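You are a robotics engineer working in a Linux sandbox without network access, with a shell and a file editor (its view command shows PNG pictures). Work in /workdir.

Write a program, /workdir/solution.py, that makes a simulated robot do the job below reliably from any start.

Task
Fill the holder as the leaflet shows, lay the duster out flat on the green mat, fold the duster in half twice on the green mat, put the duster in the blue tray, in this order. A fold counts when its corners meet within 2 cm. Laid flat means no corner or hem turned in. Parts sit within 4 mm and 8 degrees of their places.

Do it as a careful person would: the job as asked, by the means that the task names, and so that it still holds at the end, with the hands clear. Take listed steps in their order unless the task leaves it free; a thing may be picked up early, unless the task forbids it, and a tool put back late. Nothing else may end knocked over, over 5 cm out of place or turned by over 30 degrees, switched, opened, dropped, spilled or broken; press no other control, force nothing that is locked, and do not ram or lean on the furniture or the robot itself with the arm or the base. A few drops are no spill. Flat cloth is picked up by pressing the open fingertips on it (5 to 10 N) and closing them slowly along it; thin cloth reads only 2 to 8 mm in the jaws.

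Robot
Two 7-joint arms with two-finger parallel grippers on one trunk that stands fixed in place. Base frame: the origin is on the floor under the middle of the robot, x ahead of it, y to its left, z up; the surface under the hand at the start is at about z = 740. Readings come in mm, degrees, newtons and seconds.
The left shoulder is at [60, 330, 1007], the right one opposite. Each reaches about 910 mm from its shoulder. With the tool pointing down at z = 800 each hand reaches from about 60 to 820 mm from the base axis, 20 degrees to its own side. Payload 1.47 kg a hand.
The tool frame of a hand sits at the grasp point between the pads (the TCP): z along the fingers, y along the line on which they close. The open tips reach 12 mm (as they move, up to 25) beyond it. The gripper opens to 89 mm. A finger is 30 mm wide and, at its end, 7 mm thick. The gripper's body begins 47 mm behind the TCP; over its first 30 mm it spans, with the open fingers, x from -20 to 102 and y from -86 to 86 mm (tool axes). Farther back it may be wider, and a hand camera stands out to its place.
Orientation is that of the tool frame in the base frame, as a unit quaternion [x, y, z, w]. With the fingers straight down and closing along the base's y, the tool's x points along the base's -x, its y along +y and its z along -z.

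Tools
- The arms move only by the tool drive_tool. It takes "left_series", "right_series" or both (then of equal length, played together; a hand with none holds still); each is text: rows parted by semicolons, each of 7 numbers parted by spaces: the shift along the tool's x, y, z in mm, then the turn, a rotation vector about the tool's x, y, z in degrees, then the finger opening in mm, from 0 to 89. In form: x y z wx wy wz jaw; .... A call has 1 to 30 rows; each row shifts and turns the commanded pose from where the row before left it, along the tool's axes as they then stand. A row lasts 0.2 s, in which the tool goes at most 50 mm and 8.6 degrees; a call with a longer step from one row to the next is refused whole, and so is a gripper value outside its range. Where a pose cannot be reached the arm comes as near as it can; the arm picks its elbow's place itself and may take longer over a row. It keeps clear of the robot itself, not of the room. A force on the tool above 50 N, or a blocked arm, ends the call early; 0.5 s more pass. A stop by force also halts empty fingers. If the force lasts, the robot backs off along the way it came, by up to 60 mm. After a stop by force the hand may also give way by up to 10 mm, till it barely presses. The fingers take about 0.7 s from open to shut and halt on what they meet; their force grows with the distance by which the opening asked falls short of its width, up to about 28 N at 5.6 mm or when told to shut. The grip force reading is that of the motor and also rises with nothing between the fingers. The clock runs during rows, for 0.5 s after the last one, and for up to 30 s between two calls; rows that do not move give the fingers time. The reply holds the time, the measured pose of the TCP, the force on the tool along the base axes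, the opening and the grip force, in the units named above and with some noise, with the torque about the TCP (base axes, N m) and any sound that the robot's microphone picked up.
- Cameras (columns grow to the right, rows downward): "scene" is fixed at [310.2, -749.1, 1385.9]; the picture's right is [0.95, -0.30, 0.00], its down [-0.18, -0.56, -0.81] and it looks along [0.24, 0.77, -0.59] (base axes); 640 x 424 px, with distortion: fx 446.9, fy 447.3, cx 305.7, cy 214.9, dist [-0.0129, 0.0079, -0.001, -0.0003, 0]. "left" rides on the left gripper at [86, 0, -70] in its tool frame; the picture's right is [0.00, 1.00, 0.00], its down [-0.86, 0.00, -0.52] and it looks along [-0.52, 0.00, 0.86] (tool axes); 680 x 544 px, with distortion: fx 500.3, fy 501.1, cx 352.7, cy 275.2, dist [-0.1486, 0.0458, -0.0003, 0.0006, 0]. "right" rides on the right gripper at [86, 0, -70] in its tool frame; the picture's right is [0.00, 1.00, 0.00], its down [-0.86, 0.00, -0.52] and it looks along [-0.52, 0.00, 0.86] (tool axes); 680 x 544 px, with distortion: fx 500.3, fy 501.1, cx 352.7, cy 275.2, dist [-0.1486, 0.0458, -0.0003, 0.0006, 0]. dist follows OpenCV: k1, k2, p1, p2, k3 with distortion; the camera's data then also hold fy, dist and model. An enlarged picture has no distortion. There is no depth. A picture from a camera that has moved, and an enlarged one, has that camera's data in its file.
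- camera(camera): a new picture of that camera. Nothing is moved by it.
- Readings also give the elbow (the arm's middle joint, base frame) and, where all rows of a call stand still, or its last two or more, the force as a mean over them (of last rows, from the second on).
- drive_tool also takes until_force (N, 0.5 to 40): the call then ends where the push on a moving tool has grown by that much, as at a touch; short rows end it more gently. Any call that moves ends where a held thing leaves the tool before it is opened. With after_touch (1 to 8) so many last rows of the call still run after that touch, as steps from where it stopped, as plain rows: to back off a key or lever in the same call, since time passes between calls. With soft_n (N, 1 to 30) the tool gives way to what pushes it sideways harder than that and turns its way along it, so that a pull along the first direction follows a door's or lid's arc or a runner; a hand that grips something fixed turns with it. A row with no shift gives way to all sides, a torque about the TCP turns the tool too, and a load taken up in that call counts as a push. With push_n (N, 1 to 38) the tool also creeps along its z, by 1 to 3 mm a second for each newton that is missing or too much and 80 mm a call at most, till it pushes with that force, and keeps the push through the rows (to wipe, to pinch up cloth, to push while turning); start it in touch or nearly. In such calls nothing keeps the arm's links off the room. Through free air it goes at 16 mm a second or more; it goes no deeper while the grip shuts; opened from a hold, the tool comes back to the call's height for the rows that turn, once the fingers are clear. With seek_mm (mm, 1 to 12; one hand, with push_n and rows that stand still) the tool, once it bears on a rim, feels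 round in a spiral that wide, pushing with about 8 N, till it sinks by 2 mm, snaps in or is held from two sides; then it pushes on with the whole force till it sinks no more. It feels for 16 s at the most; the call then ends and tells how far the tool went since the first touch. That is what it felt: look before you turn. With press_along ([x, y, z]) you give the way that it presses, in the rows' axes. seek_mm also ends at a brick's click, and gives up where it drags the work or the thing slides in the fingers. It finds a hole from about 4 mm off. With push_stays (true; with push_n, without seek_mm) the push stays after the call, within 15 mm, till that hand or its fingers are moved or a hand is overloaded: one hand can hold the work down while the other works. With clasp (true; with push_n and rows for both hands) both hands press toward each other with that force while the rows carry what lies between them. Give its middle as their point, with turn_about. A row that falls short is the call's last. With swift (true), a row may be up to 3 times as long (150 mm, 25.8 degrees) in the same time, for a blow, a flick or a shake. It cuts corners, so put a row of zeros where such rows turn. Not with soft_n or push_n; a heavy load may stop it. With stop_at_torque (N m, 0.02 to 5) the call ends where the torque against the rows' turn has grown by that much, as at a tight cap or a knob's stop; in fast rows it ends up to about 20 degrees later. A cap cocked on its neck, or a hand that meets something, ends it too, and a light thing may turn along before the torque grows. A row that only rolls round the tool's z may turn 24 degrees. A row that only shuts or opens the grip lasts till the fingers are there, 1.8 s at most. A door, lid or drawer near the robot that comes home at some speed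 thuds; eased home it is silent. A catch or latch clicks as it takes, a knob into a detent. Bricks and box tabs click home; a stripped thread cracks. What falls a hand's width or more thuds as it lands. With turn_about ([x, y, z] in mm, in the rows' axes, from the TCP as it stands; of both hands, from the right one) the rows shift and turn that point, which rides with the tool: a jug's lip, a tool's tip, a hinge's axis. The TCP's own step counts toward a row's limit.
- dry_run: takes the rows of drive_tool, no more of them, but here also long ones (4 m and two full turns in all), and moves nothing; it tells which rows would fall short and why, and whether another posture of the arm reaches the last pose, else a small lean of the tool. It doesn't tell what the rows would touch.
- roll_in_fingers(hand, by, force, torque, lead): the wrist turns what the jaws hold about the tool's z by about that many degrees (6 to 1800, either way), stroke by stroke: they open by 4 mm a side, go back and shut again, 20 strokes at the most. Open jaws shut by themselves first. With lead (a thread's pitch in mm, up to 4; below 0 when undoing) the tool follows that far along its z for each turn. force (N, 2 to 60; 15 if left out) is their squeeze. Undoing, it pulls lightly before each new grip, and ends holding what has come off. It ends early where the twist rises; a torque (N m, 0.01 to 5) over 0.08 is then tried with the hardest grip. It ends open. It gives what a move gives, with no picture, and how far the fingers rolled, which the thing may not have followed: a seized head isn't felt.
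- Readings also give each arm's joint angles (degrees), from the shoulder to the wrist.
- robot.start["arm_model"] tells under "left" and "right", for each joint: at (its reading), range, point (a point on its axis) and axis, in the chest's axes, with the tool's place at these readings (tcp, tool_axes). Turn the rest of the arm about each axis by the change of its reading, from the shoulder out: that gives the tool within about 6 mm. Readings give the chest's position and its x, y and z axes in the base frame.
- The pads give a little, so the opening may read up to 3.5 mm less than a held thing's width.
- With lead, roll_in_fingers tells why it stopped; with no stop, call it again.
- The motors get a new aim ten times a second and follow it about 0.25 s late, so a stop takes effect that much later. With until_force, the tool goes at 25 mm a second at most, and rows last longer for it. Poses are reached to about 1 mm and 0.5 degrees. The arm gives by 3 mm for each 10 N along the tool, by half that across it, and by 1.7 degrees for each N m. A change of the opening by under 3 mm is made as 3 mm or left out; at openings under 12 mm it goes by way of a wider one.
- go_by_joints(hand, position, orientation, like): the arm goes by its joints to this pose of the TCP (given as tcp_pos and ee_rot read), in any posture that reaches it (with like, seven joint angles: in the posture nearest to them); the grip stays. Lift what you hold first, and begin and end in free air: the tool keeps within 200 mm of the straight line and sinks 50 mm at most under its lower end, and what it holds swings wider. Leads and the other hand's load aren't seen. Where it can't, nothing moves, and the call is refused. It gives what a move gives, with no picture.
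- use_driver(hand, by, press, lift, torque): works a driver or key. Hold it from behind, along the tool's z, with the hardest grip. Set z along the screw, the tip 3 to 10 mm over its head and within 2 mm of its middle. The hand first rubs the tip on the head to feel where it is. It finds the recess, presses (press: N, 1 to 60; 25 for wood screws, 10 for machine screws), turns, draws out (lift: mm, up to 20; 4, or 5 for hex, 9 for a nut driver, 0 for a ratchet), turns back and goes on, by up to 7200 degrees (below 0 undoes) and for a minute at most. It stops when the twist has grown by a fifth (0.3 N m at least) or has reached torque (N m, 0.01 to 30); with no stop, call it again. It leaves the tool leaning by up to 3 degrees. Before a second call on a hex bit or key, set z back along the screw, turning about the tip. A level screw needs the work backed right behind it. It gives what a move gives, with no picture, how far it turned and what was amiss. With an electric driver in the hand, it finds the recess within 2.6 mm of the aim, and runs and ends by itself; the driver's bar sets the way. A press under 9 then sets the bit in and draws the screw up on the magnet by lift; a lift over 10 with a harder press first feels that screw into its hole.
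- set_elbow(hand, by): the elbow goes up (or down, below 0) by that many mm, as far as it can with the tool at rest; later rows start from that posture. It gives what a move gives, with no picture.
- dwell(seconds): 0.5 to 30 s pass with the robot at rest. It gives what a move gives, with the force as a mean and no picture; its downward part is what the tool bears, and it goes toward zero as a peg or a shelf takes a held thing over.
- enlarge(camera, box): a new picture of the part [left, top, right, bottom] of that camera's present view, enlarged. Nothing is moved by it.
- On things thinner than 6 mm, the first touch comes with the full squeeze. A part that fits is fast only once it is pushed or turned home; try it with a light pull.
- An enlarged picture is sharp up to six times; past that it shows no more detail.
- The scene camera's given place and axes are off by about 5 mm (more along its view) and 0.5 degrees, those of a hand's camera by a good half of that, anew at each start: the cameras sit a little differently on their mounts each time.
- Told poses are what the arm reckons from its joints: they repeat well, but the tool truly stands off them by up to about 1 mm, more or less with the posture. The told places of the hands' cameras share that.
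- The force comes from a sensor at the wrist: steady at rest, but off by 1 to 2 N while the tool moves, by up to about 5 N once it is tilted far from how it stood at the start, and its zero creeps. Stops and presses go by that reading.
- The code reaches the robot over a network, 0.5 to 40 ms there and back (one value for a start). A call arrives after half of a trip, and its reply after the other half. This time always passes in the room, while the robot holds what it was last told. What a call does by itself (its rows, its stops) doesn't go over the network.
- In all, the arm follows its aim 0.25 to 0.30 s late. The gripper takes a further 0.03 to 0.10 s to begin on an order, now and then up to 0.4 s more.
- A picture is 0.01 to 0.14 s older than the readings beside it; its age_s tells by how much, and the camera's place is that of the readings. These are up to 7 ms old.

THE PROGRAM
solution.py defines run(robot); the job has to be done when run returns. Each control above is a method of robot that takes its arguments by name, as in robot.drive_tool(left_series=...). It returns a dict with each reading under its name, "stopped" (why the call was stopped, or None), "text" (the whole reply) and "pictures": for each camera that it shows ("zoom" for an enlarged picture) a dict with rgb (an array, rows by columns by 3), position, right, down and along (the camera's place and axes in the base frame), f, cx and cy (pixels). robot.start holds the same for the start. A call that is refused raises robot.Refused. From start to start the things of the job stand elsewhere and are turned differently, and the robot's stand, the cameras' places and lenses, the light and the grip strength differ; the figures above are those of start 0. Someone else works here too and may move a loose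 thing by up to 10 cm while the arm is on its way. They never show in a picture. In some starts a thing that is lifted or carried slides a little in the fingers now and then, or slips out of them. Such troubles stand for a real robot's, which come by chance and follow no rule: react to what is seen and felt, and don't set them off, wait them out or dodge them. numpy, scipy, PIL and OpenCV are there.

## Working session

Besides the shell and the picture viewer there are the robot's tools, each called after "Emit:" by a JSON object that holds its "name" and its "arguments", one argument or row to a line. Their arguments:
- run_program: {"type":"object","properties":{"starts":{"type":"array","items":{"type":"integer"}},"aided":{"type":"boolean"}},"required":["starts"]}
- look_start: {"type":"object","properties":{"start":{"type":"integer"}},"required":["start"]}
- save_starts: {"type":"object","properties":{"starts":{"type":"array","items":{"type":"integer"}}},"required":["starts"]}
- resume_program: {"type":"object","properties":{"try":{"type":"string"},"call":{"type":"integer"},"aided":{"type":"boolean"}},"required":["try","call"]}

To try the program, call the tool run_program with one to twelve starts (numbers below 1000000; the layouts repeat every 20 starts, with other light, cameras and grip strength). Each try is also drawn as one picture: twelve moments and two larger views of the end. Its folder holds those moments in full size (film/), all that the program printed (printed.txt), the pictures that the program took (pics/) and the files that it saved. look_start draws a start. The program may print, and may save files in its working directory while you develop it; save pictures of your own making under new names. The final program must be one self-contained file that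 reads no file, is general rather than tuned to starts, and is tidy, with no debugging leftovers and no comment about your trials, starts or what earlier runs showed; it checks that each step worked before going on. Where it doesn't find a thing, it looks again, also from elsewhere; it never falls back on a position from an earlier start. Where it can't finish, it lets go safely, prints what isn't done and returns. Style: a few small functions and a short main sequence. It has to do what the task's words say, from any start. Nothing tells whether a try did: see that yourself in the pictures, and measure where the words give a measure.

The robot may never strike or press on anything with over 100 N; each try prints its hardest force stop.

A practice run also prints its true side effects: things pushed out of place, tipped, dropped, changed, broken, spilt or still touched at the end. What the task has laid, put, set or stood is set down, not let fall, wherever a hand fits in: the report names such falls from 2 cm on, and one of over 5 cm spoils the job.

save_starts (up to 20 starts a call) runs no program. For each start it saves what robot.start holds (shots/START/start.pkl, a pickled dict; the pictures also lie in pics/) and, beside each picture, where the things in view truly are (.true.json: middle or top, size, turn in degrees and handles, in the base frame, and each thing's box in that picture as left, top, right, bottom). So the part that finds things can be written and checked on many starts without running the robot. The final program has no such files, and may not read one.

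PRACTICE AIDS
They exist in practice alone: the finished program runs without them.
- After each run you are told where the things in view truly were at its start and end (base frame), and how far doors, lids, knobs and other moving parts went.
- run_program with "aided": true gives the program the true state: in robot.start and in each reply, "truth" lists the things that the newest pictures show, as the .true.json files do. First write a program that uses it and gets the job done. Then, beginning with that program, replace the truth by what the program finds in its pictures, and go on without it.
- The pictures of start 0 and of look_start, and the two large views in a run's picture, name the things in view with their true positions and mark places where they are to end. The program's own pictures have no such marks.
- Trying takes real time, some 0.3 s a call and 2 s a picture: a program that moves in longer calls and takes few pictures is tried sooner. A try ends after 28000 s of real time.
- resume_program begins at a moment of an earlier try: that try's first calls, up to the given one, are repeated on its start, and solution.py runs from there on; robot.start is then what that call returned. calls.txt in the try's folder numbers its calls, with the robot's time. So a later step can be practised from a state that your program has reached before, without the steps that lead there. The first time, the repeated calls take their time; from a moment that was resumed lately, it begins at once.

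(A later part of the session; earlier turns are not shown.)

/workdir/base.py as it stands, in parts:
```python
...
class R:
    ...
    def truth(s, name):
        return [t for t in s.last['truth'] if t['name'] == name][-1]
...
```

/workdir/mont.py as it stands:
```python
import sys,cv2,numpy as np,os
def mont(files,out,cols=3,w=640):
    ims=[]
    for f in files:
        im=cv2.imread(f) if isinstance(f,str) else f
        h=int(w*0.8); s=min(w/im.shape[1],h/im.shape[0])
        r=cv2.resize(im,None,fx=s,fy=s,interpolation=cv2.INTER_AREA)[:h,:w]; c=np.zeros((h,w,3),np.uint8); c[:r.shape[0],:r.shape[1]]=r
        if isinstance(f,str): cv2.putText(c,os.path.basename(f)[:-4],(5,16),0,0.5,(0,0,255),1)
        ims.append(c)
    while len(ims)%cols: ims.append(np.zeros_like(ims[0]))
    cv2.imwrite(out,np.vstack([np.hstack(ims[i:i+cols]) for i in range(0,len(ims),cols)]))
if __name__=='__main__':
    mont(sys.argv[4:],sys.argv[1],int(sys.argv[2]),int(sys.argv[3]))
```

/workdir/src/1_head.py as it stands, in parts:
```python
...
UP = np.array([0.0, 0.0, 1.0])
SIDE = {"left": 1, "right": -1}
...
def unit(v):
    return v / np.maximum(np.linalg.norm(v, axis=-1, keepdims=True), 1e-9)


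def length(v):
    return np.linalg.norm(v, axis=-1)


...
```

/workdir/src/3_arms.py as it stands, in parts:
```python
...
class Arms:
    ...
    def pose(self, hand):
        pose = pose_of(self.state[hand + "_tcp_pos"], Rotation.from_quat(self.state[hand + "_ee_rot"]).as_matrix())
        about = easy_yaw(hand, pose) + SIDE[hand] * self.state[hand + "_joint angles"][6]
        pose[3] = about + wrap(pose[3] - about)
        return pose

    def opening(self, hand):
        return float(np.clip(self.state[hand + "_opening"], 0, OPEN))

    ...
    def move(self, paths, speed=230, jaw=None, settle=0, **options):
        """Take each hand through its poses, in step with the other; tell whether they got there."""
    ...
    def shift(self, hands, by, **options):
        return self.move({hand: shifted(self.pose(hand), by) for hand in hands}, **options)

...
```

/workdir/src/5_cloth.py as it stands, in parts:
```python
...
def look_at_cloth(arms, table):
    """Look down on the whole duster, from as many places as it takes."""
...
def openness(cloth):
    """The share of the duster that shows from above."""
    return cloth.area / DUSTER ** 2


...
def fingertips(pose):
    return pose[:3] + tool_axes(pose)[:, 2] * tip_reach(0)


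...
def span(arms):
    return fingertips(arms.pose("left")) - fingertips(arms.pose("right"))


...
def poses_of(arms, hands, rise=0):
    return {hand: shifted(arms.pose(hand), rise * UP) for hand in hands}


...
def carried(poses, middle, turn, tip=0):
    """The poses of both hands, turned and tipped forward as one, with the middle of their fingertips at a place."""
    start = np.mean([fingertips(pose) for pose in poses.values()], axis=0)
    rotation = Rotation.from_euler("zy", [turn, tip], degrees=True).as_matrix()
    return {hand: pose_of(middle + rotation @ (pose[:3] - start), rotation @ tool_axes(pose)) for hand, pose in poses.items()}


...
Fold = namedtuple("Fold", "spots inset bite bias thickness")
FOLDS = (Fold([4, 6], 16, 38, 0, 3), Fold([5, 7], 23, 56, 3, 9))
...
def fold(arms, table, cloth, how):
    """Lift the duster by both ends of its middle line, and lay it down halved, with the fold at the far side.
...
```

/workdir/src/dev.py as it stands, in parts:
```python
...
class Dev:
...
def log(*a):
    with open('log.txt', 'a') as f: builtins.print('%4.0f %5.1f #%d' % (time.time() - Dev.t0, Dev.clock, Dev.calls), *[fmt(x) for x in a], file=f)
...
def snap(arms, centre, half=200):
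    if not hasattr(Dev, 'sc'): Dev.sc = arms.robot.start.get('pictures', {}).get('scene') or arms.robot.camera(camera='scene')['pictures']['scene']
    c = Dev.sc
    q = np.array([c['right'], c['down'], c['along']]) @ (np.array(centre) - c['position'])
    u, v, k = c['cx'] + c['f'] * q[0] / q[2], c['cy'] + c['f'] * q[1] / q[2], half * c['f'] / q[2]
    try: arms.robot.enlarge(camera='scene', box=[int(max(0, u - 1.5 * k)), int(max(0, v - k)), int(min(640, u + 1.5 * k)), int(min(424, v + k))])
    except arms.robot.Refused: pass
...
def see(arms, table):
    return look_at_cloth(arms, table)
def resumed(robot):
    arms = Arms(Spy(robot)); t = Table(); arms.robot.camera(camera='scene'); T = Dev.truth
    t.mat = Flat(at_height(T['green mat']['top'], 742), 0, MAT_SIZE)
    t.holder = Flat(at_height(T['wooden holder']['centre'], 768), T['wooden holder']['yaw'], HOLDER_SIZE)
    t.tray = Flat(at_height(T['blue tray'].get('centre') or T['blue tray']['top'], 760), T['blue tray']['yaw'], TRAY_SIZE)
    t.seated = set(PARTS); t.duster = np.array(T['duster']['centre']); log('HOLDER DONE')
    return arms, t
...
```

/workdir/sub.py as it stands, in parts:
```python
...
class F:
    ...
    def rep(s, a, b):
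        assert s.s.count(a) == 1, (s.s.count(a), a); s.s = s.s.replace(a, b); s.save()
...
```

```bash
cd /workdir && sed -n 520,640p src/5_cloth.py; cat src/6_main.py src/x.py src/y.py src/dev.py build.sh
```

```text
    wiped = np.zeros(8, bool)
    while True:
        cloth = look_at_cloth(arms, table)
        spots, flaw = hem_spots(cloth), flaws(cloth)
        held = (unit(spots - cloth.centre) @ table.trailed > 0.3) & (np.arange(8) < 4)
        needs = (flaw > allowed - 4 * held) * ~wiped * (flaw + 15 * held)
        if openness(cloth) < 0.84 or needs.max() == 0 or not lies_clear(table, cloth):
            return cloth
        worst = np.argmax(needs)
        wipe(arms, table, cloth, spots[worst], flaw[worst])
        wiped[worst] = True


def lay_flat(arms, table, chance):
    """Spread the duster on the mat till it lies with no corner or hem turned in; give how it lies."""
    doubled = 0
    for count in range(TUNE["goes"]):
        if count % 3 == 0:
            fill_holder(arms, table)
            make_room(arms, table)
        allowed = 8 + 3 * ramp(count, 5, 12)
        cloth = smooth(arms, table, allowed)
        if flaws(cloth).max() <= allowed and openness(cloth) > 0.9 and lies_clear(table, cloth):
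            return cloth
        doubled = (doubled + 1) * (0.42 < openness(cloth) < 0.56)
        open_out(arms, table, cloth, chance, doubled > 1)
    raise Unfinished("the duster would not lie flat")


# ---------------------------------------------------------------- folding the duster and putting it away

TUNE = dict(goes=12)

# A fold is gripped at two hem spots, an inset from the hem; bias leaves its upper half longer, for the bend.
Fold = namedtuple("Fold", "spots inset bite bias thickness")
FOLDS = (Fold([4, 6], 16, 38, 0, 3), Fold([5, 7], 23, 56, 3, 9))


def plan_fold(table, ends, how, goal):
    """The cost, the grasps at both ends of a line, the turn that brings them abreast, and their tip before the table."""
    obstacles, plans = table.obstacles(), [(np.inf, {}, 0, 0)]
    brink = np.array([table.near_edge() - 45, goal[1], 830])
    for order, flips in product((ends, ends[::-1]), product((0, 180), repeat=2)):
        line = bearing(order[0] - order[1])
        turn = wrap(90 - line)
        for lean in range(0, 31, 3) if abs(turn) < 125 else ():
            grasps = {hand: tip_pose(place + how.bias * heading(line - 90), line + flip, side * (lean if flip else -lean), 0)
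                      for (hand, side), place, flip in zip(SIDE.items(), order, flips)}
            if clearance(grasps["left"], how.bite, gripper_points(grasps["right"], how.bite)) < 13:
                continue
            for tip in (0, 15, 30):
                stages = [grasps, carried(grasps, brink, turn, tip), carried(grasps, goal, turn)]
                cost = sum(max(strain(hand, stage[hand]) + crowding(stage[hand], how.bite, obstacles) for stage in stages)
                           + turn_cost(hand, [stage[hand] for stage in stages]) for hand in SIDE)
                plans.append((cost + lean + tip / 2, grasps, turn, tip))
    return cheapest(plans)


def tip_over(arms, hands, onward):
    """Open the leading finger, so that the pinched ridge lies down onward, and withdraw."""
    rows = {}
    for hand in hands:
        step = onward * (32 - arms.opening(hand)) / 8 @ tool_axes(arms.pose(hand))
        rows[hand] = [[*step, 0, 0, 0, width] for width in np.linspace(arms.opening(hand), 32, 5)[1:]]
    arms.drive(rows)
    arms.shift(hands, onward * 6 + 8 * UP, speed=50, jaw=32)
    withdraw(arms, hands)


def fold(arms, table, cloth, how):
    """Lift the duster by both ends of its middle line, and lay it down halved, with the fold at the far side.

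    It hangs in front of the table first and is dragged in over the edge, so that no corner gets tucked under.
    """
    ends, hanging = hem_spots(cloth)[how.spots], (DUSTER - how.bite) / 2
    line = ends[0] - ends[1]
    place = np.array([table.mat.centre[0] - 78, laying_place(table, length(line))[1], CLOTH_Z])
    goal = place + [hanging - DUSTER / 4, 0, how.thickness]
    cost, grasps, turn, tip = plan_fold(table, ends + how.inset * np.outer([-1, 1], unit(line)), how, goal)
    pinches = {hand: Pinch(cost, pose, how.bite, np.zeros(3)) for hand, pose in grasps.items()}
    if cost < 230 and approach(arms, pinches, 30) and take_cloth(arms, pinches):
        table.duster, brink = place, goal[0] - table.near_edge()
        swing_abreast(arms, goal + [-brink - 45, 0, hanging + 35], turn, tip)
        way = [carried(grasps, goal + [-back, 0, up], turn, tip * back / (brink + 45))
               for back, up in ((brink + 45, hanging - 40), (brink, hanging - 40), (40, 25), (0, 0))]
        if len(holding(arms, SIDE)) == 2:
            arms.move({hand: [poses[hand] for poses in way] for hand in SIDE}, speed=90)
        if not salvage(arms, table):
            tip_over(arms, SIDE, heading(0))


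def plan_tow(table, cloth, hand, roll):
    """The cost, the hand, the scoop at the duster's far edge, the path into the tray and the way that it ends."""
    obstacles, bite = table.obstacles(), 50
    outward = np.cross(unit(edges_of(cloth.frame)[3]), UP)
    onward = max(heading(table.tray.yaw + np.arange(0, 360, 90)), key=lambda way: way @ (table.tray.centre - table.mat.centre))
    goal = at_height(table.tray.centre, CLOTH_Z + 9) + onward * (DUSTER / 4 - 17)
    grasp = tip_pose(hem_spots(cloth)[7] - outward * (bite / 2 - 10), bearing(outward) + 90 * np.sign(roll), 0, roll)
    turn, place, path = wrap(bearing(onward) - bearing(outward)), hem_spots(cloth)[7] - 36 * outward + 28 * UP, []
    for share in (0.33, 0.66, 0.9):
        place = place + 20 * heading(bearing(outward) + (share - 0.16) * turn)
        path.append(tip_pose(place, grasp[3] + share * turn, 0, 0))
    path += [tip_pose(goal + up * UP - back * onward, grasp[3] + turn, 0, 0) for back, up in ((165, 35), (95, 35), (25, 15), (0, 0))]
    cost = max(strain(hand, pose) + crowding(pose, bite, obstacles[obstacles[:, 2] > HOLDER_Z - 4]) for pose in path)
    cost += strain(hand, grasp) + crowding(grasp, bite, obstacles) + turn_cost(hand, [grasp, *path]) - 2 * abs(roll)
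    return cost, hand, Pinch(cost, grasp, bite, -outward * 0.47 * bite), path, onward


def put_away(arms, table, cloth):
    """Scoop up the folded duster by its fold and tow it over the rim into the tray."""
    if not look_at_tray(arms, table):
        raise Unfinished("the blue tray was not found")
    cost, hand, scoop, path, onward = cheapest(plan_tow(table, cloth, *how) for how in product(SIDE, (-30, -16, 16, 30)))
    if cost < 100 and approach(arms, {hand: scoop}, 30) and take_cloth(arms, {hand: scoop}):
        arms.move({hand: path}, speed=70)
        table.duster = fingertips(arms.pose(hand)) - 45 * onward
        tip_over(arms, [hand], onward)
        look_at_tray(arms, table)


# ---------------------------------------------------------------- the job

STEPS = ["fill the holder", "lay the duster flat", "fold it once", "fold it twice", "put it in the tray"]


def in_tray(table, cloth):
    return outside(table.tray, cloth.outline).max() < 2


def fold_checked(arms, table, cloth, how, slack):
    """Fold the duster, again if it was not picked up; give how it lies, or None if its corners do not meet."""
    size = np.array([DUSTER / 2, DUSTER * round(2 * openness(cloth)) / 2])
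    for _ in range(3):
        before = cloth
        fold(arms, table, cloth, how)
        cloth = look_at_cloth(arms, table)
        if not lies_alike(before, cloth):
            break
    return cloth if misfit(cloth, size) < slack and lies_clear(table, cloth) else None


def put_away_checked(arms, table, cloth, slack):
    """Bring the duster into the tray, again if it fell short; tell whether it lies there still folded."""
    for _ in range(3):
        put_away(arms, table, cloth)
        cloth = look_at_cloth(arms, table)
        if misfit(cloth, (DUSTER / 2, DUSTER / 2)) > slack:
            break
        if in_tray(table, cloth):
            return True
    return False


def attempt(arms, table, chance, slack, done):
    """Go through the steps in their order, noting each that has worked, till one has not."""
    fill_holder(arms, table)
    done[:] = STEPS[:1]
    cloth = lay_flat(arms, table, chance)
    done[:] = STEPS[:2]
    for how in FOLDS:
        cloth = fold_checked(arms, table, cloth, how, slack)
        if cloth is None:
            return
        done.append(STEPS[len(done)])
    if put_away_checked(arms, table, cloth, slack):
        done[:] = STEPS if holder_is_full(arms, table) else []


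def stand_clear(arms):
    """Set down whatever is still held, and take the hands out of the way."""
    for hand in holding(arms, SIDE):
        arms.shift([hand], (TABLE_Z - arms.pose(hand)[2]) * UP, speed=25, until_force=3)
        arms.grip([hand], arms.opening(hand) + 20)
    arms.travel({hand: arms.rest_pose(hand) for hand in SIDE})


def run(robot):
    arms, table, chance, done = Arms(robot), Table(), np.random.default_rng(0), []
    reason = "the duster's corners would not stay together"
    try:
        for slack in (0, 0, 2, 4, 8, 20):
            if done != STEPS:
                attempt(arms, table, chance, slack, done)
    except (Unfinished, robot.Refused) as trouble:
        reason = trouble
    with suppress(robot.Refused):
        stand_clear(arms)
    print("All done." if done == STEPS else f"Not done ({reason}): {', '.join(STEPS[len(done):])}.")
_run = run
def run(robot):
    Dev.limit = 1500
    try: _run(Spy(robot))
    except Exception:
        import traceback; log(traceback.format_exc()[-700:])
    log('DONE')
def print(*a): log('SAY', *a); builtins.print(*a)
_lf = lay_flat
def lay_flat(*a):
    log('HOLDER DONE'); return _lf(*a)
def run(robot):
    arms, table = resumed(robot)
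    try:
        cloth = look_at_cloth(arms, table)
        steps = (fold_first, fold_second, put_away)[0 if openness(cloth) > .7 else 1 if openness(cloth) > .4 else 2:]
        for step in steps:
            step(arms, table, cloth); cloth = see(arms, table)
        arms.travel({h: arms.rest_pose(h) + [0, 250, 0, 0, 0, 0] for h in SIDE}); snap(arms, table.duster, 70)
    except Exception:
        import traceback; log(traceback.format_exc()[-600:])
    log('DONE')
_sw = swing_abreast
def swing_abreast(arms, middle, *a):
    _sw(arms, middle, *a); snap(arms, middle - 50 * UP, 110)

# ================================================================ DEV HOOKS
import pickle, time, builtins, functools
np.set_printoptions(suppress=True, linewidth=250, precision=1)
class Dev:
    t0 = time.time(); truth = {}; n = 0; clock = 0; calls = 0; arms = None; limit = 1e9
def fmt(v):
    if isinstance(v, Picture): return 'pic%d' % v.n
    if isinstance(v, Part): return v.name
    if isinstance(v, (float, np.floating)): return '%.2f' % v
    if isinstance(v, np.ndarray): return str(np.round(v, 2 if np.abs(v).max(initial=0) <= 1 else 1).tolist()).replace(' ', '') if v.size < 20 else 'arr%s' % (v.shape,)
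    if isinstance(v, (tuple, list)): return '(' + ' '.join(fmt(x) for x in v[:8]) + ')'
    if isinstance(v, dict): return '{' + ' '.join(fmt(k) + ':' + fmt(x) for k, x in v.items()) + '}'
    return str(v) if isinstance(v, (str, int, bool, np.bool_, np.integer, type(None))) else '.'
def log(*a):
    with open('log.txt', 'a') as f: builtins.print('%4.0f %5.1f #%d' % (time.time() - Dev.t0, Dev.clock, Dev.calls), *[fmt(x) for x in a], file=f)
class Spy:
    def __init__(s, r):
        s.r = r; s.start = r.start; s.Refused = r.Refused
        for t in r.start.get('truth', []): Dev.truth[t['name']] = t
    def __getattr__(s, name):
        def call(**kw):
            r = getattr(s.r, name)(**kw); Dev.calls += 1
            Dev.clock = r.get('clock', Dev.clock)
            for t in r.get('truth', []): Dev.truth[t['name']] = t
            if name == 'camera': Dev.shot = r['pictures'][kw['camera']]
            if name == 'drive_tool':
                extra = {k: str(v)[:110] for k, v in r.items() if k not in ('stopped', 'text', 'clock', 'truth', 'pictures') and not k.startswith(('stop', 'left_', 'right_', 'chest', 'left joints', 'right joints'))}
                for h in SIDE:
                    if h + '_series' in kw:
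                        y, p, ro = Rotation.from_matrix(Rotation.from_quat(r[h + '_ee_rot']).as_matrix() * [-1, 1, -1]).as_euler('ZYX', degrees=True)
                        log('  mv', h[0], np.array([*r[h + '_tcp_pos'], y, -p, ro]), 'F', np.array(r[h + '_force']), 'w', r[h + '_opening'], 'q', np.round(r[h + '_joint angles']).astype(int), *[k for k in kw if 'series' not in k])
                st = r['stopped'] or ''
                if 'as much as was asked' in st: log('  mv touch')
                elif st: log('  STOP', st[:200])
                if extra: log('  NOTE', *[k[:5] + v[v.find(': '):][:70] for k, v in extra.items()])
            return r
        return call
_look = Arms.look
def look(self, hand):
    p = _look(self, hand); Dev.n += 1; p.n = Dev.n
    shot = dict(Dev.shot); shot['rgb'] = cv2.imencode('.jpg', shot['rgb'][:, :, ::-1], [cv2.IMWRITE_JPEG_QUALITY, 97, cv2.IMWRITE_JPEG_SAMPLING_FACTOR, cv2.IMWRITE_JPEG_SAMPLING_FACTOR_444])[1]
    with open('pics.pkl', 'ab') as f: pickle.dump(dict(n=p.n, hand=hand, shot=shot, white=self.white[hand], pose=self.pose(hand), jaw=self.opening(hand), truth=dict(Dev.truth), clock=Dev.clock), f)
    return p
Arms.look = look
def trace(*names):
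    for name in names:
        owner, _, attr = name.rpartition('.')
        f = getattr(globals()[owner], attr) if owner else globals().get(name)
        if f is None: continue
        def g(*a, _f=f, _n=attr, **k):
            r = _f(*a, **k); log(_n, *[x for x in a if not isinstance(x, (Arms, Table))], '->', r); return r
        if owner: setattr(globals()[owner], attr, g)
        else: globals()[name] = g
def snap(arms, centre, half=200):
    if not hasattr(Dev, 'sc'): Dev.sc = arms.robot.start.get('pictures', {}).get('scene') or arms.robot.camera(camera='scene')['pictures']['scene']
    c = Dev.sc
    q = np.array([c['right'], c['down'], c['along']]) @ (np.array(centre) - c['position'])
    u, v, k = c['cx'] + c['f'] * q[0] / q[2], c['cy'] + c['f'] * q[1] / q[2], half * c['f'] / q[2]
    try: arms.robot.enlarge(camera='scene', box=[int(max(0, u - 1.5 * k)), int(max(0, v - k)), int(min(640, u + 1.5 * k)), int(min(424, v + k))])
    except arms.robot.Refused: pass
def true_cloth(tag=''):
    d = Dev.truth.get('duster')
    if not d: return
    c = np.array(d['own_corners'])
    log('TRUE', tag, c.astype(int), 'open', d['lies_open'], 'top', d['top_z'], 'sides', length(c - np.roll(c, -1, 0)).round().astype(int))
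    return c
trace('fit_flat', 'take', 'see_held', 'see_hole', 'insert', 'seat', 'turn_up', 'holder_is_full', 'Table.see_tray', 'misfit', 'lies_clear', 'in_tray', 'Table.see_holder', 'Table.see_part', 'pinch_up', 'approach', )
def act(name):
    f = globals()[name]
    def g(arms, *a, **k):
        n = Dev.calls; log('>>', name)
        if name == 'fold' and a[2] is FOLDS[0]: closeup(arms, a[0], a[1], a[1].frame)
        r = f(arms, *a, **k); Dev.last = name
        log('ACT' if Dev.calls > n else 'ACT no' if name == 'wipe' else 'skip', name + (str(np.argmin(length(hem_spots(a[1]) - a[2]))) if name == 'wipe' else '*' if name == 'spread' and a[3] else ('_first' if a[2] is FOLDS[0] else '_second') if name == 'fold' else ''), r); return r
    globals()[name] = g
for name in ('spread', 'wipe', 'drag_out', 'fold', 'put_away'): act(name)
_lac = look_at_cloth
def look_at_cloth(arms, table, *a, **k):
    cloth = _lac(arms, table, *a, **k); own = true_cloth()
    log('SEEN p%d' % Dev.n, 'area', openness(cloth), 'flaws', flaws(cloth).round().astype(int), 'dents', dents(cloth).round().astype(int), 'edges', length(edges_of(cloth.frame)).round().astype(int), 'frame', cloth.frame[:, :2].round().astype(int))
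    if getattr(Dev, 'last', '') in ('fold', 'put_away'): closeup(arms, table, cloth, cloth.frame); Dev.last = ''
    if time.time() - Dev.t0 > Dev.limit: raise Unfinished('dev time')
    return cloth
def held_log(name):
    f = globals()[name]
    def g(arms, hands, *a, **k):
        log('HELD', [arms.opening(h) for h in hands], int(length(span(arms))) if len(hands) == 2 else '', '-' if a and a[0][0] < -0.5 else '')
        return f(arms, hands, *a, **k)
    globals()[name] = g
held_log('release'); held_log('tip_over')
_hm = hands_meet
def hands_meet(poses, jaws):
    r = _hm(poses, jaws)
    if r: log('NOTE guard', poses['left'][-1], poses['right'][-1])
    return r
def closeup(arms, table, cloth, points):
    hand = 'left' if arms.pose('left')[2] > arms.pose('right')[2] else 'right'
    p = Picture(Dev.shot, arms.white[hand], arms.pose(hand), 89); px = p.pixels(np.array(points))
    lo, hi = np.maximum(px.min(0) - 25, 0).astype(int), np.minimum(px.max(0) + 25, [679, 543]).astype(int)
    try: arms.robot.enlarge(camera=hand, box=[*lo.tolist(), *hi.tolist()])
    except arms.robot.Refused: pass
def see(arms, table):
    return look_at_cloth(arms, table)
def resumed(robot):
    arms = Arms(Spy(robot)); t = Table(); arms.robot.camera(camera='scene'); T = Dev.truth
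    t.mat = Flat(at_height(T['green mat']['top'], 742), 0, MAT_SIZE)
    t.holder = Flat(at_height(T['wooden holder']['centre'], 768), T['wooden holder']['yaw'], HOLDER_SIZE)
    t.tray = Flat(at_height(T['blue tray'].get('centre') or T['blue tray']['top'], 760), T['blue tray']['yaw'], TRAY_SIZE)
    t.seated = set(PARTS); t.duster = np.array(T['duster']['centre']); log('HOLDER DONE')
    return arms, t
def peek(arms, hand):
    arms.robot.enlarge(camera=hand, box=[130, 150, 570, 543]); snap(arms, fingertips(arms.pose(hand)) - 30 * UP, 80)
#!/bin/bash
cd /workdir; cat src/[1-9]_*.py src/dev.py src/${1:-x}.py > solution.py && python3 -c "import solution" && date
```

```bash
cd /workdir && cat sm.py zz.sh z.sh pk.py; ls runs | tail -15; ls runs/034_start106 runs/034_start106/pics | head -80
```

```text
import sys, glob, re, json, numpy as np
for d in sorted(sum((glob.glob(f'/workdir/runs/{a}*') for a in sys.argv[1:] if a[0] != '-'), [])):
    L = open(d + '/log.txt').read().split('\n'); k = next((i for i, l in enumerate(L) if 'HOLDER DONE' in l), 0)
    H = '\n'.join(L[:k]); out = [f"== {d.split('/')[-1]} pokes {H.count('press_along')} seats {H.count(' seat ')} ups {H.count('turn_up')} stops {H.count('STOP')} notes {H.count('NOTE')}; end {L[-2].split()[0]}s\n"]
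    own = None; rest = L[k + 1:]
    for i, l in enumerate(rest):
        m = re.match(r' *\d+ +[\d.]+ #(\d+) +(.*)', l)
        if not m:
            if l.strip() and not l.startswith('  '): out.append(l[:100] + '\n')
            continue
        n, t = m.groups()
        if t.startswith('TRUE'): own = np.array(json.loads(re.search(r'\[\[.*\]\]', t).group()))
        elif t.startswith('SEEN'):
            w = t.split(); a = float(w[3]); last = next((o for o in out[::-1] if o.startswith('>')), ''); nxt = next((x for x in rest[i:] if '>> ' in x), '')
            s = f"{a*100:.0f}"; fr = np.array(json.loads(w[11])); long = False
            if 'fold' in last or 'put' in last:
                long = True; s += f" #{n} {w[1]} d{w[7]} e{w[9]}"
                if own is not None:
                    if 'first' in last:
                        o = own[np.argsort(-own[:, 1])]; prs = [p[np.argsort(p[:, 2])] for p in (o[:2], o[2:])]
                        s += ' GAP' + str([(p[1] - p[0]).tolist() for p in prs]).replace(' ', '')
                    else:
                        o = own[np.argsort(own[:, 2])]; s += ' GAP %.0f ' % np.linalg.norm(own - own[:, None], axis=2).max() + str((o[1:] - o[0]).tolist()).replace(' ', '')
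            elif a > 0.74 and ('-v' in sys.argv or 'wipe' not in nxt and ('-q' not in sys.argv or 'spread' not in nxt)):
                long = True; s += f" #{n} {w[1]} f{w[5]}"
                if own is not None: s += ' own' + str([(own[np.argmin(np.linalg.norm(own[:, :2] - q, axis=1))] - [*q, 743]).tolist() for q in fr]).replace(' ', '').replace('],[', ' ')
            out.append(s + ('\n' if long else ' '))
        elif t.startswith('ACT'): out.append('>' + t[4:].replace(' True', '').replace(' None', '').replace('spread', 'S').replace('drag_out', 'D').replace('wipe', 'w')[:60] + ' ')
        elif t.startswith('HELD'): out.append(re.sub(r'(\.\d)0', r'\1', t[5:]).strip() if '-q' not in sys.argv else '')
        elif t.startswith(('STOP', 'NOTE', 'SAY')): out.append('!' + re.sub(r'stopped in row \d+|; the comm.*', '', t)[:70] + ' ')
        elif t.startswith('pinch') and t.endswith('False'): out.append('!miss ')
    print(''.join(out).rstrip())
#!/bin/bash
# zz.sh runs count "picks" width
cd /workdir; rm -f v/a.jpg; fs=""
for d in $(ls -d runs/* | tail -$1); do python3 sm.py $(basename $d) | grep -v "^=="; for k in $3; do fs="$fs $(ls $d/pics/*zoom.png | tail -$2 | sed -n ${k}p)"; done; done
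python3 mont.py v/a.jpg $(echo $3 | wc -w) ${4:-380} $fs; date
#!/bin/bash
cd /workdir; rm -f v/a.jpg; d=$(ls -d runs/* | tail -1)
python3 sm.py $(basename $d)
python3 mont.py v/a.jpg ${2:-5} ${3:-300} $(ls $d/pics/*zoom.png | tail -${1:-10}); date
import pickle, cv2, numpy as np, sys
def load(run):
    out = {}
    with open(f'/workdir/runs/{run}/pics.pkl','rb') as f:
        while True:
            try: d = pickle.load(f)
            except EOFError: break
            out[d['n']] = d
    return out
def rgb(d): return cv2.imdecode(d['shot']['rgb'], 1)[:, :, ::-1].copy()
def pic(d):
    import solution as S
    shot = dict(d['shot']); shot['rgb'] = rgb(d)
    p = S.Picture(shot, d['white'], d['pose'], d['jaw']); p.n = d['n']; p.raw = shot['rgb']; p.truth = d['truth']; p.pose = d['pose']; p.jaw = d['jaw']
    return p
def sheet(ims, cols, width, out):
    ims = [cv2.resize(i, (width, int(width * i.shape[0] / i.shape[1])), interpolation=cv2.INTER_AREA) for i in ims]
    h = max(i.shape[0] for i in ims)
    ims = [np.pad(i, ((0, h - i.shape[0]), (0, 0), (0, 0))) for i in ims]
    while len(ims) % cols: ims.append(np.zeros_like(ims[0]))
    cv2.imwrite(out, np.vstack([np.hstack(ims[k:k + cols]) for k in range(0, len(ims), cols)])[:, :, ::-1])
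if __name__ == '__main__':
    cols, width = int(sys.argv[1]), int(sys.argv[2]); ims = []
    for a in sys.argv[3:]:
        if 'start' in a: D = load(a); tag = a; continue
        lo, _, hi = a.partition('-')
        for n in range(int(lo), int(hi or lo) + 1):
            if n not in D: continue
            im = rgb(D[n]); cv2.putText(im, f'{tag[9:]} p{n}', (5, 30), 0, 1, (255, 0, 0), 2); ims.append(im)
    sheet(ims, cols, width, '/workdir/v/a.jpg')
031_start44
032_start44
033_start44
034_start101
034_start102
034_start103
034_start106
034_start107
034_start109
034_start110
034_start112
034_start113
034_start114
034_start116
034_start119
runs/034_start106:
calls.txt
film
film.png
log.txt
pics
pics.pkl
printed.txt
solution.py

runs/034_start106/pics:
000_left.json
000_left.png
000_right.json
000_right.png
000_scene.json
000_scene.png
004_left.json
004_left.png
005_right.json
005_right.png
007_left.json
007_left.png
008_right.json
008_right.png
011_right.json
011_right.png
016_right.json
016_right.png
019_right.json
019_right.png
028_right.json
028_right.png
033_right.json
033_right.png
036_right.json
036_right.png
046_right.json
046_right.png
051_right.json
051_right.png
053_right.json
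053_right.png
072_right.json
072_right.png
077_right.json
077_right.png
080_right.json
080_right.png
088_right.json
088_right.png
093_right.json
093_right.png
096_right.json
096_right.png
105_left.json
105_left.png
106_right.json
106_right.png
109_left.json
109_left.png
110_right.json
110_right.png
112_right.json
112_right.png
114_left.json
114_left.png
129_right.json
129_right.png
149_right.json
149_right.png
160_right.json
160_right.png
171_right.json
171_right.png
173_right.json
173_right.png
190_left.json
190_left.png
191_right.json
```

```bash
cd /workdir && python3 sm.py 034 | grep -E "==|fold_" | sed -E 's/^.*(\([0-9. ]+\) [0-9]+ *>fold)/\1/' | cut -c1-190
```

```text
== 034_start101 pokes 6 seats 5 ups 0 stops 0 notes 0; end 1519s
(2.8 2.4) 242>fold_first 51 #231 p39 d[2,3,6,1] e[139,285,141,276] GAP[[1,-8,1],[0,-5,9]]
(5.6 4.8) 95>fold_second 28 #245 p40 d[6,6,24,3] e[146,148,167,139] GAP 42 [[-35,24,2],[-4,5,8],[-6,5,10]]
== 034_start102 pokes 3 seats 5 ups 0 stops 0 notes 0; end 1560s
(2.6 2.0) 240>fold_first 53 #330 p50 d[2,11,6,5] e[153,282,147,270] GAP[[23,4,2],[-29,3,1]]
== 034_start103 pokes 7 seats 5 ups 0 stops 0 notes 0; end 1546s
(2.5 2.5) 245>fold_first 50 #206 p35 d[2,5,4,2] e[139,281,140,280] GAP[[-1,-12,3],[0,-2,2]]
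(10.5 2.8) 94>fold_second 32 #220 p36 d[2,27,53,14] e[165,195,201,143] GAP 135 [[43,118,3],[58,122,7],[5,2,12]]
(2.5 2.5) 247>fold_first 51 #345 p54 d[2,5,2,2] e[141,283,140,279] GAP[[-1,-11,14],[-4,-3,1]]
(10.8 3.7) 93>fold_second 32 #359 p55 d[2,49,48,12] e[190,184,193,146] GAP 115 [[19,-4,0],[-39,-98,0],[-39,-103,1]]
== 034_start106 pokes 4 seats 5 ups 0 stops 0 notes 0; end 1595s
(2.3 2.3) 250>fold_first 51 #186 p36 d[2,4,6,2] e[140,285,142,281] GAP[[-1,-1,3],[0,-1,2]]
(4.4 3.7) 95>fold_second 27 #202 p37 d[5,6,18,4] e[155,148,143,139] GAP 25 [[-6,11,0],[-22,6,0],[-16,-12,0]]
(2.3 2.3) 249>fold_first 52 #343 p56 d[3,2,4,2] e[140,283,142,283] GAP[[-2,0,9],[0,3,2]]
(3.9 3.7) 94>fold_second 26 #357 p57 d[5,7,7,12] e[154,139,142,139] GAP 26 [[-10,-2,0],[-25,-5,0],[-18,-18,4]]
== 034_start107 pokes 0 seats 5 ups 0 stops 0 notes 0; end 1520s
(2.3 2.3) 243>fold_first 52 #171 p34 d[2,4,4,2] e[141,287,142,279] GAP[[2,6,5],[4,6,2]]
(3.4 4.6) 95>fold_second 28 #185 p35 d[3,22,8,6] e[167,148,149,140] GAP 42 [[34,24,2],[31,19,6],[27,18,8]]
(2.3 2.3) 241>fold_first 51 #309 p52 d[1,7,6,2] e[140,291,140,273] GAP[[-3,-17,3],[4,-12,7]]
== 034_start109 pokes 14 seats 7 ups 0 stops 0 notes 0; end 1534s
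(2.4 2.7) 243>fold_first 50 #339 p54 d[2,5,6,2] e[140,277,141,275] GAP[[-3,-2,0],[1,6,10]]
(3.7 4.1) 93>fold_second 27 #353 p55 d[10,10,24,5] e[140,151,162,138] GAP 37 [[-5,-3,0],[-8,2,0],[-27,25,5]]
== 034_start110 pokes 0 seats 5 ups 0 stops 0 notes 0; end 1565s
== 034_start112 pokes 3 seats 5 ups 1 stops 0 notes 0; end 1600s
(2.3 2.9) 237>fold_first 50 #236 p41 d[2,7,7,2] e[140,284,141,271] GAP[[-6,-4,5],[-1,-2,8]]
(7.5 3.1) 94>fold_second 29 #250 p42 d[6,6,13,4] e[154,152,155,142] GAP 35 [[6,-23,0],[31,2,0],[4,4,10]]
== 034_start113 pokes 5 seats 5 ups 0 stops 0 notes 0; end 1520s
(2.2 2.2) 243>fold_first 51 #175 p33 d[2,3,5,2] e[141,281,142,278] GAP[[1,2,1],[0,5,4]]
(3.0 4.4) 96>fold_second 28 #189 p34 d[11,10,21,6] e[148,146,166,142] GAP 35 [[29,-19,0],[24,-19,3],[23,-22,4]]
(2.2 3.0) 247>fold_first 51 #342 p54 d[2,7,5,12] e[140,285,139,283] GAP[[8,1,2],[-1,3,2]]
== 034_start114 pokes 2 seats 6 ups 0 stops 1 notes 0; end 1531s
(2.4 2.4) 241>fold_first 49 #204 p40 d[2,4,5,2] e[141,279,138,272] GAP[[-2,-1,2],[4,1,11]]
(3.2 10.0) 94>fold_second 29 #218 p41 d[4,41,48,6] e[175,175,176,141] GAP 102 [[3,-5,0],[58,80,8],[49,78,15]]
(2.4 2.4) 239>fold_first 49 #310 p56 d[2,4,8,2] e[138,279,139,273] GAP[[-1,-4,10],[1,4,15]]
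(3.6 7.2) 93>fold_second 31 #324 p57 d[5,58,49,7] e[191,182,190,139] GAP 119 [[55,95,2],[5,-13,4],[53,89,20]]
== 034_start116 pokes 1 seats 5 ups 0 stops 0 notes 0; end 1536s
(2.8 2.8) 243>fold_first 49 #292 p48 d[3,3,3,2] e[138,279,138,276] GAP[[-2,-1,3],[-1,0,1]]
(2.8 4.0) 92>fold_second 30 #306 p49 d[3,41,52,18] e[179,182,195,142] GAP 125 [[26,18,4],[-30,-86,4],[-43,-86,8]]
== 034_start119 pokes 2 seats 5 ups 0 stops 0 notes 0; end 1534s
(2.7 2.7) 244>fold_first 51 #273 p44 d[4,3,6,2] e[141,281,142,279] GAP[[11,-2,7],[-1,2,9]]
(8.4 4.4) 95>fold_second 34 #287 p45 d[4,1,54,33] e[137,212,206,174] GAP 151 [[12,-1,3],[61,128,9],[49,141,23]]
```

```bash
cd /workdir && for s in 106 107 103 114; do ls runs/034_start$s/pics/*zoom.png | head -3; done | xargs python3 mont.py v/a.jpg 6 260
```

```text
(no output)
```

View /workdir/v/a.jpg

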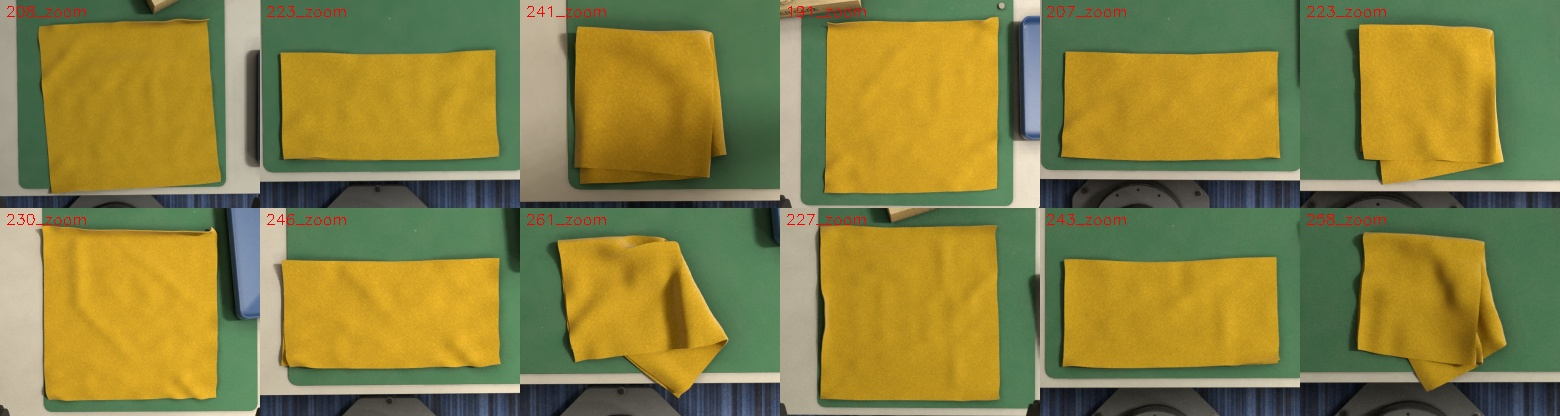

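```bash
cd /workdir && cat > src/y.py <<'EOF'
def run(robot):
    arms, table = resumed(robot)
    try:
        cloth = look_at_cloth(arms, table)
        for how in FOLDS[0 if openness(cloth) > .7 else 1:]:
            fold(arms, table, cloth, how); cloth = see(arms, table)
    except Exception:
        import traceback; log(traceback.format_exc()[-600:])
    log('DONE')
def state(arms, tag, half=90):
    c = np.mean([fingertips(arms.pose(h)) for h in SIDE], axis=0)
    snap(arms, c - min(50, c[2] - 760) * UP, half)
    d = np.array(Dev.truth['duster']['own_corners'])
    log('SAY', tag, (d - c).round().astype(int), [arms.opening(h) for h in SIDE])
_sw = swing_abreast
def swing_abreast(arms, middle, *a):
    state(arms, 'pinched', 70)
    arms.shift(SIDE, 45 * UP, speed=100); state(arms, 'up')
    arms.shift(SIDE, 85 * UP, speed=100); state(arms, 'hang')
    lifted = poses_of(arms, SIDE); turn, tip = a
    start = np.mean([fingertips(pose) for pose in lifted.values()], axis=0)
    way = [carried(lifted, start + share * (middle - start), share * turn, share * tip) for share in np.linspace(0, 1, 7)]
    arms.move({hand: [poses[hand] for poses in way] for hand in SIDE}, speed=140, settle=1)
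    state(arms, 'swung')
_to = tip_over
def tip_over(arms, *a):
    state(arms, 'down'); _to(arms, *a)
EOF
sed -i 's/\[:70\] + . .)$/[:110] + ("\\n" if t.startswith("SAY") else " "))/' sm.py && grep -n "SAY" sm.py; ./build.sh y
```

```text
30:        elif t.startswith(('STOP', 'NOTE', 'SAY')): out.append('!' + re.sub(r'stopped in row \d+|; the comm.*', '', t)[:110] + ("\n" if t.startswith("SAY") else " "))
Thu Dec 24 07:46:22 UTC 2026
```

Emit:
{"name": "resume_program", "arguments": {
  "try": "034_start107",
  "call": 171,
  "aided": true
}}

```text
start 107: the program ran to its end; ended at 389 s after 26 calls; force stops 0; side effects: none; picture: runs/035_start107/film.png
truly, at the start (base frame, mm): wooden holder middle [558.0, 95.0, 755.0], turned -83.0 degrees; spray bottle middle [392.0, -102.0, 799.0], turned -12.0 degrees; glue stick middle [318.0, -52.0, 786.0], turned 144.0 degrees; grease pot middle [339.0, 52.0, 766.0], turned -101.0 degrees; oil bottle middle [433.0, -170.0, 791.0], turned -95.0 degrees; nozzle tube middle [532.0, -134.0, 774.0], turned -4.0 degrees; duster middle [359.0, 206.0, 758.0], its own corners [[463.0, 247.0, 741.0], [430.0, 183.0, 755.0], [283.0, 197.0, 742.0], [284.0, 265.0, 748.0]], 23% lying open; blue tray top [430.0, -371.0, 744.0], turned -89.0 degrees; blue tray middle [430.0, -371.0, 751.0], turned -89.0 degrees; leaflet middle [753.0, -104.0, 873.0], turned -89.0 degrees
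truly, at the end (base frame, mm): wooden holder middle [558.0, 95.0, 755.0], turned -83.0 degrees; spray bottle middle [547.0, 187.0, 806.0], turned 28.0 degrees; glue stick middle [553.0, 142.0, 794.0], turned 145.0 degrees; grease pot middle [558.0, 92.0, 775.0], turned -111.0 degrees; oil bottle middle [565.0, 40.0, 800.0], turned -105.0 degrees; nozzle tube middle [570.0, 0.0, 784.0], turned 36.0 degrees; duster middle [313.0, -118.0, 747.0], its own corners [[254.0, -52.0, 743.0], [250.0, -54.0, 750.0], [235.0, -58.0, 745.0], [241.0, -68.0, 744.0]], 27% lying open; green mat top [397.0, -98.0, 742.0], turned -90.0 degrees; blue tray top [430.0, -371.0, 744.0], turned -89.0 degrees
```

```bash
cd /workdir && ./z.sh 6 3 500
```

```text
== 035_start107 pokes 0 seats 0 ups 0 stops 0 notes 0; end 782s
52 !SAY pinched [[-70,108,-14],[-60,-108,-16],[-60,-120,-19],[-67,110,-22]] (3.40 3.40)
!SAY up [[-69,78,-59],[-61,-81,-61],[-61,-93,-65],[-66,78,-67]] (3.40 3.40)
!SAY hang [[-65,24,-114],[-61,-13,-112],[-56,-3,-130],[-40,4,-126]] (3.40 3.40)
!SAY swung [[1,65,-117],[-16,62,-107],[-14,60,-127],[-12,48,-125]] (3.40 3.00)
!SAY down [[-105,67,-13],[-108,65,-6],[-123,61,-11],[-118,51,-12]] (3.40 3.40)
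(3.4 3.4) 95>fold_second 27 #25 p2 d[4,7,6,7] e[156,143,143,140] GAP 21 [[-13,-16,1],[-19,-6,2],[-4,-2,7]]
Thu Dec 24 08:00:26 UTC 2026
```

View /workdir/v/a.jpg

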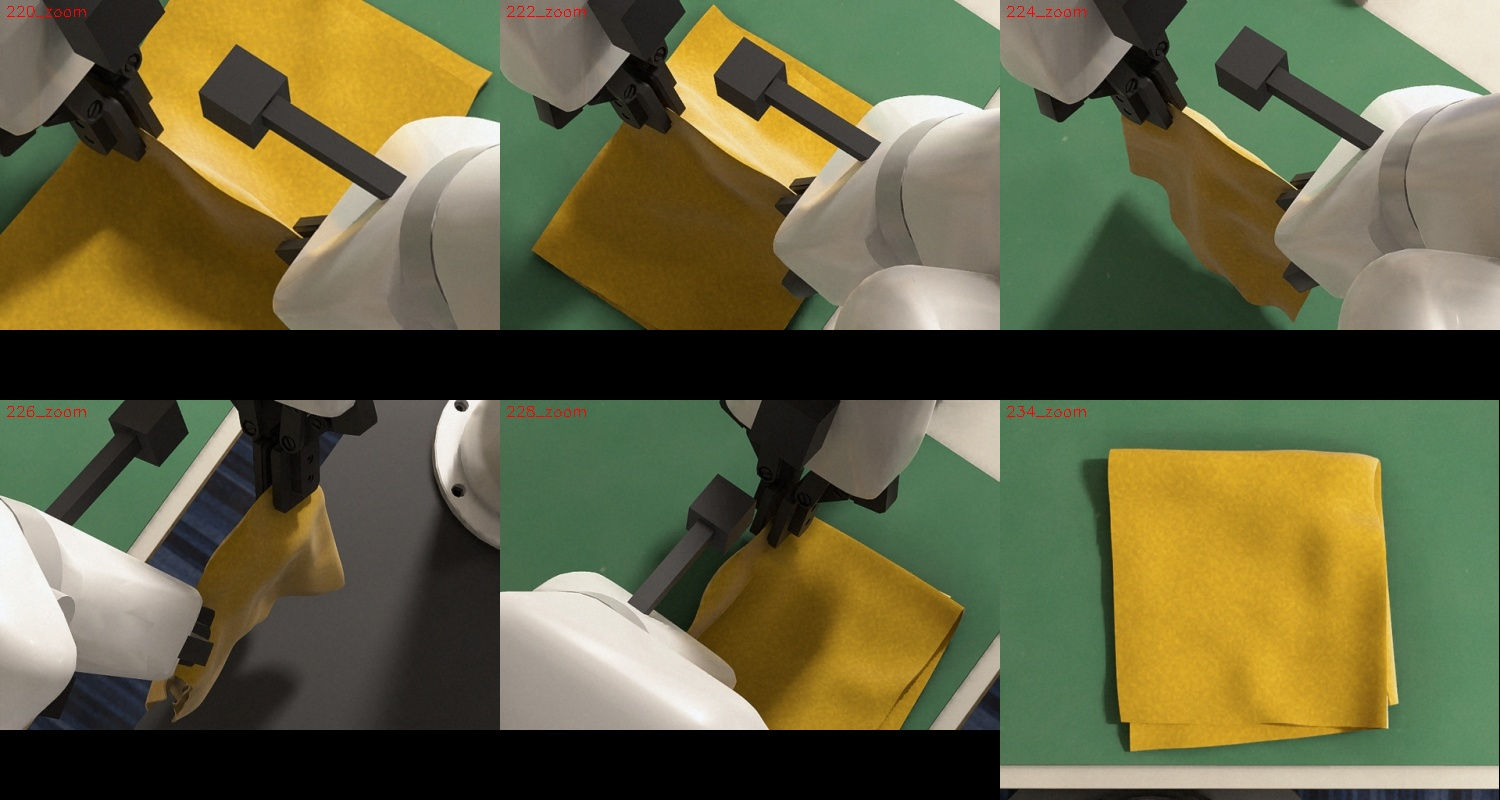

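```bash
cd /workdir && cat sub.py && python3 - <<'EOF'
from sub import F
f = F('5_cloth.py')
f.rep("FOLDS = (Fold([4, 6], 16, 38, 0, 3), Fold([5, 7], 23, 56, 3, 9))", "FOLDS = (Fold([4, 6], [-16, 16], 38, -5, 3), Fold([5, 7], [-17, 21], 50, 2, 9))")
f.rep("ends + how.inset * np.outer([-1, 1], unit(line))", "ends + np.outer(how.inset, unit(line))")
EOF
python3 - <<'EOF'
p='/workdir/src/y.py'; s=open(p).read()
s=s.replace("def swing_abreast(arms, middle, *a):\n","def swing_abreast(arms, middle, *a):\n    if length(span(arms)) > 170: return _sw(arms, middle, *a)\n").replace("    state(arms, 'down'); _to","    if length(span(arms)) < 170: state(arms, 'down')\n    _to")
open(p,'w').write(s)
EOF
./build.sh y
```

```text
import re
class F:
    def __init__(s, p): s.p = '/workdir/src/' + p; s.s = open(s.p).read()
    def sub(s, name, new):
        m = re.search(r'^(def|class) %s[(:].*?(?=^\S|\Z)' % name, s.s, re.S | re.M); assert m, name
        s.s = s.s[:m.start()] + (new.strip('\n') + '\n\n\n' if new.strip() else '') + s.s[m.end():]; s.save()
    def rep(s, a, b):
        assert s.s.count(a) == 1, (s.s.count(a), a); s.s = s.s.replace(a, b); s.save()
    def save(s): open(s.p, 'w').write(s.s)
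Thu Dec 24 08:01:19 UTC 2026
```

Emit:
{"name": "resume_program", "arguments": {
  "try": "026_start44",
  "call": 191,
  "aided": true
}}

```text
start 44: the program ran to its end; ended at 380 s after 41 calls; force stops 0; side effects: none; picture: runs/036_start44/film.png
truly, at the start (base frame, mm): wooden holder middle [714.0, -63.0, 753.0], turned -91.0 degrees; spray bottle middle [408.0, -44.0, 799.0], turned 8.0 degrees; glue stick middle [516.0, -1.0, 786.0], turned 122.0 degrees; grease pot middle [472.0, 84.0, 766.0], turned 133.0 degrees; oil bottle middle [512.0, -69.0, 791.0], turned 103.0 degrees; nozzle tube middle [342.0, 30.0, 774.0], turned -104.0 degrees; duster middle [462.0, 377.0, 758.0], its own corners [[560.0, 432.0, 741.0], [527.0, 371.0, 775.0], [385.0, 333.0, 741.0], [382.0, 424.0, 755.0]], 23% lying open; green mat top [447.0, 52.0, 742.0], turned -90.0 degrees; blue tray top [418.0, -242.0, 744.0], turned -96.0 degrees; blue tray middle [418.0, -242.0, 751.0], turned -96.0 degrees; leaflet middle [868.0, 36.0, 873.0], turned -89.0 degrees
truly, at the end (base frame, mm): wooden holder middle [714.0, -63.0, 753.0], turned -91.0 degrees; nozzle tube middle [711.0, -160.0, 781.0], turned -71.0 degrees; duster middle [355.0, 65.0, 748.0], its own corners [[291.0, 5.0, 748.0], [261.0, 54.0, 743.0], [257.0, 51.0, 741.0], [310.0, -9.0, 756.0]], 31% lying open; green mat top [447.0, 52.0, 742.0], turned -90.0 degrees; blue tray top [418.0, -242.0, 744.0], turned -96.0 degrees; blue tray middle [418.0, -242.0, 751.0], turned -96.0 degrees; teal t-shirt middle [504.0, -709.0, 775.0], its own corners (two of the hem, then the upper outer ends) [[424.0, -704.0, 742.0], [499.0, -686.0, 741.0], [521.0, -807.0, 741.0], [444.0, -636.0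, 743.0]], the middle of its top edge [596.0, -761.0, 742.0], 17% lying open
```

```bash
cd /workdir && ./z.sh 7 4 400
```

```text
== 036_start44 pokes 0 seats 0 ups 0 stops 0 notes 0; end 187s
100 #4 p1 f[4,7,6,2,-2,-3,-4,0] own[[-2,-7,11 4,-6,5 0,6,0 -5,-1,10]]
(2.3 2.3) 247>fold_first 51 #18 p2 d[2,7,3,2] e[140,282,140,281] GAP[[8,0,13],[-1,11,2]]
!SAY pinched [[-48,122,-9],[-55,123,-21],[-61,-119,-21],[-62,-106,-19]] (3.10 9.90)
!SAY up [[-52,97,-57],[-57,101,-67],[-64,-95,-67],[-66,-76,-67]] (3.10 9.90)
!SAY hang [[-49,13,-122],[-32,-2,-147],[-33,-5,-151],[-60,5,-105]] (3.10 9.90)
!SAY swung [[-4,-49,-124],[7,4,-156],[10,2,-162],[1,-58,-108]] (2.90 9.60)
!SAY down [[-122,-47,-8],[-152,3,-13],[-156,-1,-15],[-103,-61,0]] (2.90 9.60)
(2.9 9.6) 103>fold_second 30 #40 p3 d[7,10,49,14] e[151,165,189,150] GAP 81 [[4,3,2],[34,-46,7],[53,-60,15]]
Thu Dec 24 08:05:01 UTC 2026
```

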